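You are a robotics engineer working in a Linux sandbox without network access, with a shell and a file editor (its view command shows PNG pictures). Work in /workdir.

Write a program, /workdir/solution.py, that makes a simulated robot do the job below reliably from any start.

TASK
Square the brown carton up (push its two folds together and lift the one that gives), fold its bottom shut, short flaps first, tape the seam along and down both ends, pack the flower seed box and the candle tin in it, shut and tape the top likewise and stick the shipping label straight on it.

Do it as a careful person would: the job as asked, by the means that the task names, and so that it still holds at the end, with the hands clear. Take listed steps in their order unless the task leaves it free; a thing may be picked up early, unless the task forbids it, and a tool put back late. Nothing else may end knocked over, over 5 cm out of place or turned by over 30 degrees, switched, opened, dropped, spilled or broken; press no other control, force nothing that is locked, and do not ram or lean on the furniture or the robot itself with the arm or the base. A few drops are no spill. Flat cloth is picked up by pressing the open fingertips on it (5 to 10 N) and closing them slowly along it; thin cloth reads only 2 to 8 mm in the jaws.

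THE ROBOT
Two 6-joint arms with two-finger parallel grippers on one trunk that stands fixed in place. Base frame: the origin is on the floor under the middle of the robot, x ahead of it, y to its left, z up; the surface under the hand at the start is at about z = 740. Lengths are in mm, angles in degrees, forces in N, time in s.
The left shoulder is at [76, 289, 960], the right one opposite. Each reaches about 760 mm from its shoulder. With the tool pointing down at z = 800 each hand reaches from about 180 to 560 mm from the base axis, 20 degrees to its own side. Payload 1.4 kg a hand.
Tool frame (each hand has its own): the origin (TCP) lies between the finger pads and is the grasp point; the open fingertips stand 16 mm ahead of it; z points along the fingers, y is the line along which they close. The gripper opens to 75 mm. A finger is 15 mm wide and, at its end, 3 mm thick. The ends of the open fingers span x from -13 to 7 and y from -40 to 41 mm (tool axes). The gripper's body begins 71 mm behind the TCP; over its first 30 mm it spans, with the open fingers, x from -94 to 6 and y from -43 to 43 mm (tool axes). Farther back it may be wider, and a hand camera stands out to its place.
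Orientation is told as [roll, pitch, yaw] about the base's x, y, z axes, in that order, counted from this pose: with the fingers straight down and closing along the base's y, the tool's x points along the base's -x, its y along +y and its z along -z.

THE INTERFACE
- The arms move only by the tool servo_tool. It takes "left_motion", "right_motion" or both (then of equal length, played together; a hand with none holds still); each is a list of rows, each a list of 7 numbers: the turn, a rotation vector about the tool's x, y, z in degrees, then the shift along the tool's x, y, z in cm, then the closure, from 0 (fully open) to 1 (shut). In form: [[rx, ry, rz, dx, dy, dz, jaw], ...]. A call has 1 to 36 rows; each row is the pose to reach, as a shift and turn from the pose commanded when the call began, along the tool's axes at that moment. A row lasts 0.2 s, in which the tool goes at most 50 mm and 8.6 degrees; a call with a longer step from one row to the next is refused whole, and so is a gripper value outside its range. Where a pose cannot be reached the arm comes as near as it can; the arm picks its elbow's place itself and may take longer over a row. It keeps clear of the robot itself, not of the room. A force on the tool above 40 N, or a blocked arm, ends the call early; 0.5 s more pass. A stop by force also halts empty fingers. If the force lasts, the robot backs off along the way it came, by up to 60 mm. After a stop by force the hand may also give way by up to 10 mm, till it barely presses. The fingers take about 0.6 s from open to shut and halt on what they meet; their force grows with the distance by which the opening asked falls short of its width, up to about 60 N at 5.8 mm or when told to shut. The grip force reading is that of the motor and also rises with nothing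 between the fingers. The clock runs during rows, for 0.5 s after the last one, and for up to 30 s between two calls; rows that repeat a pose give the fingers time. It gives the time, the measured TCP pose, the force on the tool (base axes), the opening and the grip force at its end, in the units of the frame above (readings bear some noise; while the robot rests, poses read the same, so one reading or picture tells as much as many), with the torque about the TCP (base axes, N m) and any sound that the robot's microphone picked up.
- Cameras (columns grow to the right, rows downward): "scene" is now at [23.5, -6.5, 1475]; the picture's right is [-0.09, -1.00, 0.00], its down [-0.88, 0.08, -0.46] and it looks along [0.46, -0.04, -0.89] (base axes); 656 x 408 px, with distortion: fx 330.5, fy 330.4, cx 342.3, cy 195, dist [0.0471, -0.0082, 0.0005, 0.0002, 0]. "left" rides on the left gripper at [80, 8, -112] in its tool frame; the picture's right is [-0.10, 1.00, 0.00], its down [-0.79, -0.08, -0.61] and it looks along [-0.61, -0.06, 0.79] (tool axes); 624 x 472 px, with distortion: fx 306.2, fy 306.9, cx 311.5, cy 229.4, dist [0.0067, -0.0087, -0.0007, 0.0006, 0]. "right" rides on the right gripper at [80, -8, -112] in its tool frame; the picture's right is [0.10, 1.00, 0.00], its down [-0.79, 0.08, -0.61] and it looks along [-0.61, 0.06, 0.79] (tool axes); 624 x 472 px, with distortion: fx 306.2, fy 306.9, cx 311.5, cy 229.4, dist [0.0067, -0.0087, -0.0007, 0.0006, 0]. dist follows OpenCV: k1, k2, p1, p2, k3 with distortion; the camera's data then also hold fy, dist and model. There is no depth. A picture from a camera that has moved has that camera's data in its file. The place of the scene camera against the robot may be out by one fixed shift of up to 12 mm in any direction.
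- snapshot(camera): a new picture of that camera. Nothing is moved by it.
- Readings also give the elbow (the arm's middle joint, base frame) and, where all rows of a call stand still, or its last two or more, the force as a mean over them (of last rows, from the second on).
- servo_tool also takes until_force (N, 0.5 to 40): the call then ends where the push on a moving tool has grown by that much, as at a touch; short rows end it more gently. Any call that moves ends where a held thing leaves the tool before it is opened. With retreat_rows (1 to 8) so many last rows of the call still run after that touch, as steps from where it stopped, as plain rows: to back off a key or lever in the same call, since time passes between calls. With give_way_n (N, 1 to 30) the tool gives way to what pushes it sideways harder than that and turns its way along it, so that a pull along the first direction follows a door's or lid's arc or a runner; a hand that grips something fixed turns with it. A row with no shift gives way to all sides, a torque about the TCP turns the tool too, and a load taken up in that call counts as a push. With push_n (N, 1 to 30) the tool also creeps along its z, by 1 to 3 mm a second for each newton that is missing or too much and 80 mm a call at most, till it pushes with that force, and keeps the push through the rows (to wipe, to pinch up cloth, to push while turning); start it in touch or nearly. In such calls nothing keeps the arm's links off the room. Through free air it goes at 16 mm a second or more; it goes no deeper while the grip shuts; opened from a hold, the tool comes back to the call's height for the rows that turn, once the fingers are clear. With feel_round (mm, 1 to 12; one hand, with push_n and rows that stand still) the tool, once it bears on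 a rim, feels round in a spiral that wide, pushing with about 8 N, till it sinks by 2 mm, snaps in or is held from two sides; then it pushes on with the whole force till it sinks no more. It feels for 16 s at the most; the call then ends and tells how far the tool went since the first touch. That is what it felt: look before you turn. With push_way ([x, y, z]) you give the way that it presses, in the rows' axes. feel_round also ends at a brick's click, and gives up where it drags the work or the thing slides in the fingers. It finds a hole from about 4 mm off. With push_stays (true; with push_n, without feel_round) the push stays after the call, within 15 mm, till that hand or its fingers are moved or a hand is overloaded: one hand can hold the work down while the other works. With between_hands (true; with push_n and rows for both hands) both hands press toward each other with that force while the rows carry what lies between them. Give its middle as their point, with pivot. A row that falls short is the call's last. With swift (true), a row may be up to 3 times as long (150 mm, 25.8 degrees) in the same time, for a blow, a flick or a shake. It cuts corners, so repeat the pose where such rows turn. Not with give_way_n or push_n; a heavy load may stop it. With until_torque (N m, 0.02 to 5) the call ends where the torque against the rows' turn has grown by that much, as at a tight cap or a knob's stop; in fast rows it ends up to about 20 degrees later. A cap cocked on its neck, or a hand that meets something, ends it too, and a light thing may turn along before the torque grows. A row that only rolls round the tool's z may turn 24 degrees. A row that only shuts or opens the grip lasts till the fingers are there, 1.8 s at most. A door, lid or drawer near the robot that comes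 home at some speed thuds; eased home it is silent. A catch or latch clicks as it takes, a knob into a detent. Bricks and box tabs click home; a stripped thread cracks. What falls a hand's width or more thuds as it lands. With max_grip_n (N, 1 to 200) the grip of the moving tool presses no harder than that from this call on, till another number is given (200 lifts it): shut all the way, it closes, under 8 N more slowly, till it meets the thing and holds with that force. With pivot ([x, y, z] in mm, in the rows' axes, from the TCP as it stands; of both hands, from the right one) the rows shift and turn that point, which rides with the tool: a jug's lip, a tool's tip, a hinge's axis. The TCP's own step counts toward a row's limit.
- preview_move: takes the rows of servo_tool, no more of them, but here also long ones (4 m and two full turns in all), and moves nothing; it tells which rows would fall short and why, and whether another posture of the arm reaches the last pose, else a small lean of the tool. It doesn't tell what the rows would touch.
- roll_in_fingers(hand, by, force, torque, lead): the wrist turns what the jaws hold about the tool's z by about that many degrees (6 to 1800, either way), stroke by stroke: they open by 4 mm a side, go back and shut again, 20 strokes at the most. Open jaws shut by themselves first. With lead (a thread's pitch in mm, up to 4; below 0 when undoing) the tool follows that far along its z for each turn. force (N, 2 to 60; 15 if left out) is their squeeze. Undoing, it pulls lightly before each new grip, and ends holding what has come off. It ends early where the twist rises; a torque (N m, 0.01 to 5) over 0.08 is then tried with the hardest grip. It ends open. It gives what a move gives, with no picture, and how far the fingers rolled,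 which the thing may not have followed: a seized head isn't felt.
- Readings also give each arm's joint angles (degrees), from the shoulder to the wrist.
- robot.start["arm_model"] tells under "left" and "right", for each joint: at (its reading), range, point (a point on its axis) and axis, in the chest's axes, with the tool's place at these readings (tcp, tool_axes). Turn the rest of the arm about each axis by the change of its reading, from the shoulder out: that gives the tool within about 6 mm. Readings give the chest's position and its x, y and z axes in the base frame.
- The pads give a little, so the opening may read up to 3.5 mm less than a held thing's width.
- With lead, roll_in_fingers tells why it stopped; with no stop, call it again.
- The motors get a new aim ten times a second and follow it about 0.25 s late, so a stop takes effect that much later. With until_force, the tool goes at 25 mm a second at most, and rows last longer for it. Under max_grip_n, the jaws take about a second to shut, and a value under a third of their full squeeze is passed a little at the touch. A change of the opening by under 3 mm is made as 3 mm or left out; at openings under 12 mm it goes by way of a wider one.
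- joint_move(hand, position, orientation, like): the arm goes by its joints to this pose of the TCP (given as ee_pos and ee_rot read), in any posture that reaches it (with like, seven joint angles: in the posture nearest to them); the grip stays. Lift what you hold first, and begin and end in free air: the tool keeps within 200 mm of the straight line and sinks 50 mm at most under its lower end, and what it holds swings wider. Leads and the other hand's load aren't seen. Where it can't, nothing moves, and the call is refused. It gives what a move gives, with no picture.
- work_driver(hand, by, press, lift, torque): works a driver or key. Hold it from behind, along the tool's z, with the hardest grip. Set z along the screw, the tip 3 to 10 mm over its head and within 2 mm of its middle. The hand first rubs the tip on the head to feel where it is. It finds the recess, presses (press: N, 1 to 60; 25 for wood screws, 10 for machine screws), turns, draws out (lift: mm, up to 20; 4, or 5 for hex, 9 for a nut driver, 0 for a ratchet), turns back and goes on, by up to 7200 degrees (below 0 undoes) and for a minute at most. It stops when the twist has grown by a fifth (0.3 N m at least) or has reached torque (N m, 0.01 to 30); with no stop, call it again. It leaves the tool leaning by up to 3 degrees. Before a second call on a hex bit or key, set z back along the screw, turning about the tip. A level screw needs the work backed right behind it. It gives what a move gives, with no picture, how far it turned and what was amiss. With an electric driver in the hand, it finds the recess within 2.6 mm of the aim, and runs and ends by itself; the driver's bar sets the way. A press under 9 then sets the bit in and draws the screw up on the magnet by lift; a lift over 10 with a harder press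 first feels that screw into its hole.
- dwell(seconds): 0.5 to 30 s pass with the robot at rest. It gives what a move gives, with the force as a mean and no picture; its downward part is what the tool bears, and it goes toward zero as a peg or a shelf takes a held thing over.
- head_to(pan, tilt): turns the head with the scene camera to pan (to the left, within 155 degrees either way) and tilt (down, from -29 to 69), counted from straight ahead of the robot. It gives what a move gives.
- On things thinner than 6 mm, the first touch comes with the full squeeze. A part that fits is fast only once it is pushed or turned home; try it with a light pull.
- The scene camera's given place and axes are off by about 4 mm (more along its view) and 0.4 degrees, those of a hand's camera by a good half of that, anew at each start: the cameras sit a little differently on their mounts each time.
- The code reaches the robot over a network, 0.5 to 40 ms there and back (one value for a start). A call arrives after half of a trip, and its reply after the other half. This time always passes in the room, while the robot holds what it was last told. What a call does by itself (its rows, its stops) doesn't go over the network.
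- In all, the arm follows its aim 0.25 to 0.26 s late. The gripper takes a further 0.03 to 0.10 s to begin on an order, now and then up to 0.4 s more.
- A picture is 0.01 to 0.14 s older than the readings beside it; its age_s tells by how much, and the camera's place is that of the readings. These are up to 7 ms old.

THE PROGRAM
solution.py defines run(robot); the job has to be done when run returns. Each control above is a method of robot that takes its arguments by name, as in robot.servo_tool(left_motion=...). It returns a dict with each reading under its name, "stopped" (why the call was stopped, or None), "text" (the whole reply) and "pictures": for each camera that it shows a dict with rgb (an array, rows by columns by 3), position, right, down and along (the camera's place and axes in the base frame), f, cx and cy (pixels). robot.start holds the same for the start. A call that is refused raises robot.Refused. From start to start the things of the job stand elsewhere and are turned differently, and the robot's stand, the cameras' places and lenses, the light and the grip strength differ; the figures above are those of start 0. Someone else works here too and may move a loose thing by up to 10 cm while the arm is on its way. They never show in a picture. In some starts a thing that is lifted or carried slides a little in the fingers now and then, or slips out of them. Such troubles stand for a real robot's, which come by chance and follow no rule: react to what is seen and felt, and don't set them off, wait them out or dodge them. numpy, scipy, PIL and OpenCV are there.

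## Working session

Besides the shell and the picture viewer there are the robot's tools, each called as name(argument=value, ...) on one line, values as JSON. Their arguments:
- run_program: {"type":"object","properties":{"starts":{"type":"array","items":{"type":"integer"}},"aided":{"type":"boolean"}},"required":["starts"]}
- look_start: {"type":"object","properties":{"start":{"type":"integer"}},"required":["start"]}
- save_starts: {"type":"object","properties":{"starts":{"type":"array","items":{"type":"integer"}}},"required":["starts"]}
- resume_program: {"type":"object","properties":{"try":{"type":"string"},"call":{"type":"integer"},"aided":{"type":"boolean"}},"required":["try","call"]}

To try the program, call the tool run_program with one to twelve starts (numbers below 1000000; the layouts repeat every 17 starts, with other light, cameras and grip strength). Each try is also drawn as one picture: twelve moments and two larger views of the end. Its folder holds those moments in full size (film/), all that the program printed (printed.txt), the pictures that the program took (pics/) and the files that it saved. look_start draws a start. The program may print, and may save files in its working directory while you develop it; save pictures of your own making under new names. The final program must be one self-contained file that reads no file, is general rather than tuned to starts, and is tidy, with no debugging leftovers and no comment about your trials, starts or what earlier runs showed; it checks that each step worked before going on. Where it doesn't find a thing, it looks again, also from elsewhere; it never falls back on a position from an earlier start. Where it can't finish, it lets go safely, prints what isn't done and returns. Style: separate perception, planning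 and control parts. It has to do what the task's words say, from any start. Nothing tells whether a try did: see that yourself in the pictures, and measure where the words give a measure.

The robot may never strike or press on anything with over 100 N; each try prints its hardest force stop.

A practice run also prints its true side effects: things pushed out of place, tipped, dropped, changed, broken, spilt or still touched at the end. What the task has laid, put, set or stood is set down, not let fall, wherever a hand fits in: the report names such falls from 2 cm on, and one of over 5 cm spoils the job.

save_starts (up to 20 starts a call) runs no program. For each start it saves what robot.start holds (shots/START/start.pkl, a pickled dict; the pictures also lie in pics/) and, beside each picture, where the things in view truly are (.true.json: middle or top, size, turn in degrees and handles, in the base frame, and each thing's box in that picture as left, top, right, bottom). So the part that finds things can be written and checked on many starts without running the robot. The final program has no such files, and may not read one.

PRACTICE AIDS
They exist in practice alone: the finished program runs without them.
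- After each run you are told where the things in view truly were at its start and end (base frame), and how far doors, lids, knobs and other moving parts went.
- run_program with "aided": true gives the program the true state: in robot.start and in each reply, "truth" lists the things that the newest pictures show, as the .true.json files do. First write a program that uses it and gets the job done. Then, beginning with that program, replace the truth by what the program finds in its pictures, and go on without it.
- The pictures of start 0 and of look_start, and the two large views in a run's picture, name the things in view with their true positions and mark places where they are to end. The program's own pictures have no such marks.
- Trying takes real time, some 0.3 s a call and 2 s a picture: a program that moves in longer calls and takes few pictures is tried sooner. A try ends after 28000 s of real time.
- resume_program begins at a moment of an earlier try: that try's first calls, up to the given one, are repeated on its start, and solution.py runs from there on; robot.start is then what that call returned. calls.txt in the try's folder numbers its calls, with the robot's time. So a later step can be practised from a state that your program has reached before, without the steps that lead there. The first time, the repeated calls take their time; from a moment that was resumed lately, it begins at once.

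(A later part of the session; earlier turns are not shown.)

```bash
cd /workdir && wc -l src/* && ls dev && ls runs | tail -20 && df -h . | tail -1
```

```text
   251 src/a_geometry.py
   553 src/b_perception.py
   440 src/c_planning.py
   241 src/d_control.py
   846 src/e_job.py
  2331 total
b.sh
base.py
base_old.py
cam.py
ctl.py
ctl0.py
dbg.py
dry.py
ed.py
exp1.py
exp10.py
exp11.py
exp12.py
exp13.py
exp14.py
exp15.py
exp16.py
exp17.py
exp18.py
exp19.py
exp2.py
exp20.py
exp21.py
exp22.py
exp23.py
exp24.py
exp25.py
exp26.py
exp27.py
exp28.py
exp29.py
exp3.py
exp30.py
exp4.py
exp5.py
exp6.py
exp7.py
exp8.py
exp9.py
exp9b.py
kin.py
kin_old.py
lg.sh
lib1.py
mk.sh
model.py
off.py
per.py
plan.py
rl.sh
show.py
wrap.py
x_gun.py
x_once.py
x_probe.py
069_start19
069_start21
069_start23
069_start30
070_start19
071_start17
071_start18
071_start21
072_start17
072_start19
072_start21
072_start23
072_start30
073_start19
074_start19
074_start20
074_start22
074_start24
074_start25
074_start30
/dev/vda        252G  2.4G   79G   3% /
```

```bash
cd /workdir && cat src/c_planning.py
```

```text
# ======================================================================================== planning

FINGER = ((16, -4, 3), (0, -20, 7), (-18, -40, 13), (-35, -60, 19), (-55, -80, 26), (-72, -90, 28))
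NOTHING = np.zeros((0, 4))
SHUT_TOP = {False: LONG_TIP + CLOSED_END, True: 2 * CLOSED_END + 1}


def hand_balls(gap):
    """Balls (x, y, z, radius) in the tool frame that cover the hand."""
    balls = []
    for (z, back, thick), side in product(FINGER, (-1, 1)):
        balls += [(x, side * (gap + thick) / 2, z - 1, 1) for x in np.linspace(back, 6, 2 - back // 35)[1:-1]]
        balls += [(x, side * (gap / 2 + t), z - 1, 1) for x in (back, 6) for t in (0, thick)]
    balls += [(x, y, z, 2) for x in (-92, -44, 4) for y in (-41, 0, 41) for z in (-74, -92)]
    balls += [(-44, 0, z, 33) for z in (-110, -140)]
    balls += [(x, 0, -115, 10) for x in (5, 25, 45, 65)] + [(88, y, -116, 17) for y in (-6, 6)]
    return np.array(balls, float)


def arm_balls(model, q, balls):
    """Centres and radii of the balls that cover a tool and, last, its arm, for joint angles (..., 6)."""
    T, joints = model.chain(q)
    tool = np.einsum('...ij,nj->...ni', T[..., :3, :3], balls[:, :3]) + T[..., None, :3, 3]
    weights, radii = [], []
    for link, shares, radius in ((0, (0.4, 0.7, 1), 55), (1, (0.25, 0.5, 0.75, 1), 45), (2, (0.5, 1), 42)):
        weights += [np.eye(4)[link] * (1 - s) + np.eye(4)[link + 1] * s for s in shares]
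        radii += [radius] * len(shares)
    return np.concatenate([tool, np.array(weights) @ joints], -2), np.r_[balls[:, 3], radii]


def arm_solids(model, q, gap, carried, own):
    """Convex solids that cover what a camera sees of an arm; own tells that it is this hand's camera."""
    T, joints = model.chain(q)
    solids = [np.array([(x, side * (gap / 2 + t), z + 2) for z, back, thick in FINGER for x in (back - 2, 9) for t in (-2, thick + 2)])
              for side in (-1, 1)]
    solids.append(corners((-97, -max(46, gap / 2 + 31), -95), (9, max(46, gap / 2 + 31), -68)))
    if own:
        return [apply(T, solid) for solid in solids]
    solids += [corners((-80, -36, -170), (-8, 36, -92)), corners((0, -24, -134), (106, 24, -98))]
    solids += [corners(ball[:3] - ball[3], ball[:3] + ball[3]) for ball in carried]
    cube = corners((-42,) * 3, (42,) * 3)
    return [apply(T, solid) for solid in solids] + [np.vstack([a + cube, b + cube]) for a, b in zip(joints, joints[1:])]


class Block:
    """A box-shaped obstacle between two corners given in its frame."""

    def __init__(self, frame, low, high, tool_only=False):
        self.back = inv(frame @ shift(*(vec(*low) + vec(*high)) / 2))
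        self.half = np.abs(vec(*high) - vec(*low)) / 2
        self.tool_only = tool_only

    def distance(self, points):
        d = np.abs(apply(self.back, points)) - self.half
        return np.linalg.norm(np.maximum(d, 0), axis=-1) + np.minimum(d.max(-1), 0)


class OtherArm:
    """An arm as an obstacle for the other one."""
    tool_only = False

    def __init__(self, model, q, gap, carried):
        balls = [(x, side * (gap / 2 + y), z, r) for side in (-1, 1)
                 for x, y, z, r in ((-3, 2, 4, 14), (-15, 5, -25, 25), (-55, 8, -62, 36), (-15, 8, -65, 32))]
        balls += [(-44, 0, -105, 45), (-44, 0, -140, 36), (20, 0, -115, 14), (50, 0, -115, 14), (88, 0, -116, 25), *carried]
        self.centres, self.radii = arm_balls(model, q, np.array(balls, float))

    def distance(self, points):
        square = (points ** 2).sum(-1)[..., None] - 2 * points @ self.centres.T + (self.centres ** 2).sum(-1)
        return (np.sqrt(np.maximum(square, 0)) - self.radii).min(-1)


BODY = [Block(BASE, (-150, -1000, 0), (148, 1000, 934), True), Block(BASE, (-100, -80, 900), (60, 80, 1550))]
TABLE_TOP = Block(BASE, (150, -1000, 600), (1000, 1000, TABLE))
LOW_THINGS = Block(BASE, (150, -1000, 600), (1000, 1000, TABLE + 85))


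def poster_blocks(frame):
    """The leaning poster and the parcels at the back of the table."""
    return [Block(frame @ pose((0, 0, 0), ry(28)), (0, -220, 0), (300, 220, 320)),
            Block(BASE, (frame[0, 3] + 120, -1000, 0), (1200, 1000, TABLE + 200))]


def wall_block(edge):
    """The wall that may stand beyond the table's left edge."""
    return Block(BASE, (-500, edge + 60, 0), (1500, edge + 500, 2000))


def feeder_blocks(frame):
    return [Block(frame, (-33, -60, 0), (85, 60, FEEDER_TOP)), Block(frame, (-57, -38, FEEDER_TOP - 3), (0, 38, FEEDER_TOP + 1))]


def gun_blocks(frame):
    return [Block(frame, (-153, -27, 0), (-25, -6, 42)), Block(frame, (70, -63, 0), (153, 0, 56)),
            *[Block(frame @ pose((39, 8, 0), rz(turn)), (-53, -15, 0), (53, 15, 55)) for turn in range(0, 180, 30)]]


def carton_block(frame, height):
    return Block(frame, (-115, -80, 0), (115, 80, height))


def clearances(model, q, balls, obstacles):
    """Distance of an arm from each obstacle (last axis), for joint angles (..., 6)."""
    centres, radii = arm_balls(model, q, balls)
    counts = [len(balls) if o.tool_only else None for o in obstacles]
    return np.stack([(o.distance(centres[..., :n, :]) - radii[:n]).min(-1) for o, n in zip(obstacles, counts)], -1)


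def comfort(arm, poses, balls, obstacles):
    """How well an arm takes poses (..., 4, 4): the least of its joints' margin in degrees and its clearance in mm."""
    q = arm.model.ik(poses)
    unstretched = (q[..., 2] - 15) / 3
    return np.min([arm.model.margin(q - arm.offset), unstretched, clearances(arm.model, q, balls, obstacles).min(-1)], 0)


def best_of(arm, options, costs, gap, obstacles, enough=10.0):
    """Index and comfort of the best among lists of poses; a cost weighs like a degree or mm of comfort."""
    ease = comfort(arm, np.array(options), hand_balls(gap), obstacles).min(-1)
    best = int(np.argmax(np.minimum(ease, enough) + 2 * np.minimum(ease, 2) - np.asarray(costs, float)))
    return best, ease[best]


def find_route(arm, q0, q1, balls, obstacles, margin):
    """Joint angles of a free way from q0 to q1 and by how much it misses the margin; a cross-entropy search."""
    model = arm.model
    ends = np.minimum(clearances(model, np.array([q0, q1]), balls, obstacles) - 1, margin)
    places = model.fk(np.array([q0, q1]))[:, :3, 3]
    knots = vec(0, 0.12, 0.37, 0.63, 0.88, 1)
    spread = np.array([np.interp(np.linspace(0, 1, 33), knots, w) for w in np.eye(6)]).T
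    straight = q0 + knots[:, None] * (q1 - q0)
    low, high = model.lo + arm.offset + 4, model.hi + arm.offset - 4

    def judge(ways):
        q = spread @ ways
        away = np.linalg.norm(model.fk(q)[..., None, :3, 3] - places, axis=-1)
        need = np.minimum((ends + 0.25 * away[..., None]).min(-2), margin)
        short = np.maximum(need - clearances(model, q, balls, obstacles), 0).max(-1)
        return short.max(-1), np.sqrt((np.diff(ways, axis=-2) ** 2).sum((-1, -2))) + 4 * short.sum(-1) + 10 * short.max(-1)

    best, (miss, _) = straight, judge(straight)
    random = np.random.default_rng(0)
    for width in (12, 25, 40):
        mean, sigma = straight[1:-1], np.full((4, 6), float(width))
        for turn in range(12):
            if miss < 2 and (turn == 0 or turn > 4):
                break
            noise = 0.7 * random.normal(size=(30, 4, 6)) + 0.7 * random.normal(size=(30, 1, 6))
            ways = np.repeat(straight[None], 30, 0)
            ways[:, 1:-1] = np.clip(mean + sigma * noise, low, high)
            ways[0] = best
            misses, costs = judge(ways)
            order = np.argsort(costs)[:6]
            best, miss = ways[order[0]], misses[order[0]]
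            mean, sigma = ways[order, 1:-1].mean(0), 0.5 * sigma + 0.5 * ways[order, 1:-1].std(0)
    return best, miss


def rows_along(model, way, step, turn):
    """Tool poses, one a row, along a way given by joint angles."""
    fine = np.concatenate([np.linspace(a, b, 20, endpoint=False) for a, b in zip(way, way[1:])] + [way[-1:]])
    T = model.fk(fine)
    turned = np.degrees(np.linalg.norm(np.diff(T[:, :3, :3], axis=0), axis=(1, 2)) / math.sqrt(2))
    effort = np.maximum(np.linalg.norm(np.diff(T[:, :3, 3], axis=0), axis=1) / step, turned / turn)
    effort = np.r_[0, np.cumsum(np.maximum(effort, np.abs(np.diff(fine, axis=0)).max(1) / (1.3 * turn)) + 1e-6)]
    shares = np.linspace(0, 1, math.ceil(1.15 * effort[-1]) + 2)[1:]
    marks = effort[-1] * (shares - 0.08 * np.sin(2 * math.pi * shares))
    return list(model.fk(np.column_stack([np.interp(marks, effort, column) for column in fine.T])))


# Poses of the hands for each piece of work, in the frame of the thing that is worked on.

PARK = dict(left=pose((215, 300, 1000), from_rpy((0, -5, 0))), right=pose((200, -520, 990), from_rpy((0, -5, -50))))
CAMERA, SIGHT = vec(80, 0, -112), unit((-0.3, 0, 0.95))


def dipped(heading, pitch, roll=0.0):
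    """Tool axes that point along a heading and down by pitch, the camera on the lower side."""
    return rz(heading) @ ry(pitch) @ aim(X, -Z) @ rz(roll)


def fingertip(frame, point, R):
    """The pose that puts the tip of the shut fingers at a point of a frame."""
    return frame @ pose(np.asarray(point, float) - R @ vec(1.5, 0, 15), R)


def pad(frame, point, R, y):
    """The pose that puts the end of the finger pad that stands at y in the tool at a point of a frame."""
    return frame @ pose(np.asarray(point, float) - R @ vec(1.5, y, 15.5), R)


def heading_from(arm, point):
    return math.degrees(math.atan2(point[1] - arm.model.foot[1], point[0] - arm.model.foot[0]))


def viewing_poses(arm, target, obstacles, count, distances=(250, 400)):
    """Poses, as different as can be, from which a hand's camera looks at a point without the arm being stretched."""
    random = np.random.default_rng(count)
    heading = heading_from(arm, target)
    poses = []
    for turn, pitch, roll, distance in random.uniform((-60, 45, -80, distances[0]), (60, 88, 80, distances[1]), (600, 4)):
        R = dipped(heading + turn, pitch, roll)
        poses.append(pose(target - distance * R @ SIGHT - R @ CAMERA, R))
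    poses = np.array(poses)
    q = arm.model.ik(poses)
    ease = np.minimum(arm.model.margin(q), clearances(arm.model, q, hand_balls(OPENING), obstacles).min(-1) / 4)
    ease = np.minimum(ease, q[:, 2] - 50)
    good = np.argsort(-ease)[:max(3 * count, int((ease > 9).sum()))]
    marks = q[good] * (1.5, 1, 1, 0.5, 1, 0.5)
    chosen = [0]
    while len(chosen) < count:
        chosen.append(int(np.linalg.norm(marks[:, None] - marks[chosen], axis=-1).min(1).argmax()))
    return list(poses[good[sorted(chosen, key=lambda i: marks[i, 0])]])


def drag_pose(arm, flat, spot, height, pitch):
    point = apply(flat, (*spot, height))
    return fingertip(BASE, point, dipped(heading_from(arm, point), pitch))


def stop_pose(flat, u, z, style):
    """The left fingertip as a stop at the fold that stays down."""
    tilt, heading, v = style
    s, c = sincos(tilt)
    return fingertip(flat, (u, v, z), rz(heading) @ aim((s, 0, -c), -Y))


def lift_pose(flat, u, z, tilt=45.0):
    """The right fingertips at the fold that lifts."""
    s, c = sincos(tilt)
    return fingertip(flat, (u, 0, z), aim(rz(-15) @ (-s, 0, -c), rz(-5) @ -Y))


def arc_pose(flat, angle, radius, out=5.0):
    """The right fingertips on the rising wall; past the upright they stand steeper."""
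    s, c = sincos(angle)
    return lift_pose(flat, 110 + radius * c + out * s, CARD + radius * s - out * c, min(45, 72 - 0.3 * angle))


def flap_ready(frame, height, lift, depth=96.0):
    """The right hand before the upper flap of a carton whose open end faces the robot."""
    return frame @ pose((-51 - depth, 0, height + lift), ry(24) @ aim(X, -Y))


class Tipping:
    """Tips a carton whose open end faces the robot onto its far end, by the upper flap."""

    def __init__(self, frame, goal, far, height):
        self.frame, self.far, self.height = frame, far, height
        self.end = goal @ shift(-far - height / 2, 0, 0)

    def at(self, share):
        frame = blend(self.frame, self.end, share)
        hinge = apply(frame @ pose((self.far, 0, 0), ry(90 * share)), (-51 - self.far, 0, self.height))
        R = frame[:3, :3] @ ry(24 + 61 * share)
        return pose(hinge - 51 * R @ X + np.interp(share, (0, 0.3, 0.6), (0, 2, 10)) * Z, R @ aim(X, -Y))


class Folding:
    """Two facing flaps, each pushed by a finger's pad; the frame's y runs across their hinges."""

    def __init__(self, carton, short, upright):
        self.short = short
        self.frame = facing(carton @ spin(90 if short else 0), 0)
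        self.half = 110.0 if short else 75.0
        self.hinge = (CLOSED_END if upright else LONG_TIP) + (SHORT_HINGE if short else LONG_HINGE)
        self.end = 158.0 if short else 88.0

    def gap(self, angle):
        return np.interp(angle, (68, 85), (32 if self.short else 26, 10))

    def at(self, hand, angle):
        s, c = sincos(angle)
        side, radius = SIDE[hand], np.interp(angle, (35, 75), (54 if self.short else 60, 48))
        across = self.half - radius * s + 4 * c - np.interp(angle, (90, 150), (0, 3))
        R = rx(-side * np.interp(angle, (0, 80, 110, 150), (12, 28, 25, 3))) @ dipped(0, 70 if self.short else 58)
        return pad(self.frame, (-8, side * across, self.hinge + radius * c + 4 * s), R, side * self.gap(angle) / 2)

    def ready(self, hand):
        return shift(0, 0, 35) @ self.at(hand, -15)

    def key_poses(self, hand):
        return [self.ready(hand)] + [self.at(hand, a) for a in np.linspace(-12, self.end, 6)]


def flap_grips(upright):
    """Grips from above on the standing long flaps, in the carton's frame."""
    height = (CLOSED_END if upright else LONG_TIP) + LONG_HINGE + 56
    return [pose((0, side * SHORT / 2, height), dipped(heading, pitch))
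            for side, heading, pitch in product((-1, 1), (0, 180), (60, 70, 80, 90))]


def tumble_pose(carton, hand, x, z, tilt, out=0.0):
    """A pad on a long wall, about which the carton swings from its open flaps onto its end."""
    side = SIDE[hand]
    R = ry(np.interp(tilt, (35, 80), (42, 82))) @ rz(-side * 42) @ aim(X, -Z)
    return pad(carton, (x, side * (78.3 + out), z), R, side * OPENING / 2)


TUMBLE = ((-88, 140, 38), (-88, 180, 48), (-88, 220, 62), (-80, 245, 75), (-20, 235, 80), (25, 210, 80), (25, 197, 80))

GUN_GRIP = pose((-52, -16.5, 22), dipped(0, 55))
HANDLE_GRIPS = np.array([pose((x, -16.5, 24), dipped(0, pitch)) for x in (-60, -95, -130) for pitch in (55, 70, 40, 85)]
                        + [pose((-115, -16.5, 24), dipped(180, pitch)) for pitch in (70, 85)])
GUN_BALLS = np.array([(x, -16.5, 29, 18) for x in (-140, -115, -90)] + [(105, -30, 29, 32), (141, -51, 15, 16), (141, -51, 43, 16)]
                     + [(39 + 30 * sincos(a)[0], 8 + 30 * sincos(a)[1], 29, 34) for a in range(0, 360, 60)], float)


def carried_balls(grip, balls):
    """Balls given in a thing's frame, in the frame of the tool that holds it with this grip."""
    return np.c_[apply(inv(grip), balls[:, :3]), balls[:, 3]]


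GUN_IN_HAND = np.vstack([hand_balls(21), carried_balls(GUN_GRIP, GUN_BALLS)])


def gun_pose(carton, grip, x, z, slope, y=0.0):
    """The gun upright in the plane of the seam, its roller at (x, y, z) and its handle sloping up toward the robot."""
    R = ry(slope) @ rx(90)
    return carton @ pose(vec(x, y, z) - R @ ROLLER, R) @ grip


def slid_grip(grip, aside):
    """The grip that explains a roller which is that far to the side, half by a shift and half by a turn in the fingers."""
    turn = pose((0, 0, 0), ry(-math.degrees(aside / 2 / (ROLLER[0] - grip[0, 3]))))
    return inv(shift(*grip[:3, 3] + aside / 2 * Z) @ turn @ shift(*-grip[:3, 3])) @ grip


def straddle_pose(carton, x, z, heading=-35.0, pitch=45.0, y=0.0):
    """The open left hand with a fingertip on each long flap."""
    return fingertip(carton, (x, y, z), dipped(heading, pitch))


FAR_SLOPE, NEAR_SLOPE = 70.0, 44.0


def top_slope(x):
    return np.interp(x, (-76, -56, 56, 112), (NEAR_SLOPE + 3, NEAR_SLOPE + 5, FAR_SLOPE - 4, FAR_SLOPE))


def taping_key_poses(carton, upright):
    top = SHUT_TOP[upright]
    right = [(138, top - 50, FAR_SLOPE), (127, top + 16, FAR_SLOPE), (56, top + 9, top_slope(56)), (-56, top + 9, top_slope(-56)),
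             (-133, top + 16, NEAR_SLOPE), (-123, top - 58, NEAR_SLOPE), (-135, top - 55, NEAR_SLOPE + 10)]
    return dict(right=[gun_pose(carton, GUN_GRIP, *p) for p in right],
                left=[straddle_pose(carton, -20, top + 70), straddle_pose(carton, -20, top), straddle_pose(carton, 58, top, -65, 40)])


def reach_in(frame, u, v, z, lean, roll):
    """A hand from above that closes along the frame's y; it leans toward -x, and then toward -y."""
    return frame @ pose((u, v, z), rx(roll) @ ry(-lean) @ aim(-Z, -X))


class Item:
    """A thing to be packed: how it is found and held, and its way into the carton."""

    def __init__(self, name, shape, find, size, headings, force, off_middle, way):
        self.name, self.shape, self.find, self.size = name, shape, find, size
        self.headings, self.force, self.off_middle, self.way = headings, force, off_middle, way
        self.lean = way[-1][3]
        self.frame, self.packed = None, False

    def block(self):
        return Block(self.frame, (-self.size[0] / 2, -self.size[1] / 2, 0), (self.size[0] / 2, self.size[1] / 2, self.size[2]))

    def grips(self, leans, rolls):
        """Grips in the thing's frame, with their lean and roll."""
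        return [(reach_in(spin(heading), self.off_middle, 0, 32, lean, roll), lean, roll)
                for heading, lean, roll in product(self.headings, leans, rolls)]

    def balls(self):
        reach = (self.size[0] - self.size[1]) / 2
        return np.array([(x, 0, 21, self.size[1] / 2 + 6) for x in (-reach, 0, reach)])


def make_items():
    """Both go side by side into the carton's middle, where the short flaps can be bent down past them."""
    box = [(14, 15, 240, 28, 4), (14, 18, 170, 16, 8), (14, 24, 125, 10, 12), (16, 33, 85, 8, 18), (17, 42, 43, 8, 19)]
    tin = [(14, -5, 240, 26, 0), (14, -10, 170, 16, -1), (15, -15, 120, 11, -4), (17, -18, 85, 9, -6), (17, -18, 39, 8, -6)]
    return [Item('flower seed box', box_shape, find_box, (85, 42, 40), (0, 180), 12, 19, box),
            Item('candle tin', tin_shape, find_tin, (55, 55, 42), range(0, 360, 15), 15, 0, tin)]


def above(grip):
    """The pose from which a grip is looked at and made."""
    return shift(0, 0, 25) @ grip @ shift(0, 0, -52)


def label_pose(frame, x, z, pitch, camera_side):
    """A hand that closes up and down, at a point of a frame under the label's near edge."""
    return frame @ pose((x, 0, z), ry(pitch) @ aim(X, camera_side * Y))


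def choose_place(arms, table, obstacles, preferred, nearer, yaws, footprint, key_poses):
    """The place on the table where the carton has room and both arms reach what is to be done there."""
    steps = np.array(list(product(range(-nearer, 61, 10), range(-80, 81, 10), yaws)), float)
    frames = np.array([on_table(*(preferred + step)) for step in steps])
    points = np.einsum('fij,nj->fni', frames[:, :3, :3], footprint) + frames[:, None, :3, 3]
    edge = table.from_edge(points)
    inland = np.where(table.room(points) < edge - 6, table.room(points), 99)
    worth = 2 * np.minimum(inland - 22, 0).min(1) + 40 * (np.mean(edge > 0, 1) - 1) - np.linalg.norm(steps * (0.05, 0.04, 0.1), axis=1)
    for hand, poses, balls in key_poses:
        ease = comfort(arms[hand], frames[:, None] @ np.array(poses), balls, obstacles).min(1)
        worth += np.minimum(ease, 8) + 3 * np.minimum(ease, 3)
    return frames[worth.argmax()]


def patch(low, high):
    """Points on the table that fill a rectangle."""
    xs, ys = (np.linspace(a, b, int((b - a) / 25) + 2) for a, b in zip(low, high))
    return np.array([(x, y, 0) for x in xs for y in ys])


class Places:
    """Where the carton is to be for each piece of work."""

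    def __init__(self, arms, table, obstacles, items):
        def choose(preferred, yaws, footprint, *key_poses, nearer=60):
            return choose_place(arms, table, obstacles, vec(*preferred), nearer, yaws, footprint, key_poses)

        def folding(yaw, short, upright):
            fold = Folding(spin(yaw), short, upright)
            return [(hand, [spin(-yaw) @ T for T in fold.key_poses(hand)], hand_balls(30)) for hand in HANDS]

        def taping(upright):
            poses = taping_key_poses(BASE, upright)
            return [('left', poses['left'], hand_balls(OPENING)), ('right', poses['right'], GUN_IN_HAND)]

        carton = patch((-115, -80), (115, 80))
        lifting = [lift_pose(BASE, 280, 0), arc_pose(BASE, 90, 143), arc_pose(BASE, 137, 143)]
        self.flat = choose((405, -115, -90), range(-20, 21, 5), np.vstack([patch((-112, -127), (262, 127)), patch((-150, -20), (295, 20))]),
                           ('right', lifting, hand_balls(7)), ('left', [stop_pose(BASE, -150, 3, (40, 15, -10))], hand_balls(0)), nearer=10)
        self.bottom_across = choose((400, -125, -90), (0,), carton, *folding(-90, True, False))
        self.bottom_along = choose((410, -130, 0), (0,), carton, *folding(0, False, False), *taping(False),
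                                   *[(hand, [tumble_pose(BASE, hand, *p) for p in TUMBLE], hand_balls(OPENING)) for hand in HANDS])
        self.top_across = choose((385, -70, -90), (-8, 0, 8), carton, *folding(-90, True, True),
                                 ('left', [reach_in(BASE, *p) for item in items for p in item.way], hand_balls(50)))
        self.top_along = choose((420, -110, 0), range(0, 21, 4), carton, *folding(0, False, True), *taping(True))
        self.busy_to = max(self.flat[1, 3] + 250, self.top_across[1, 3] + 185)
```

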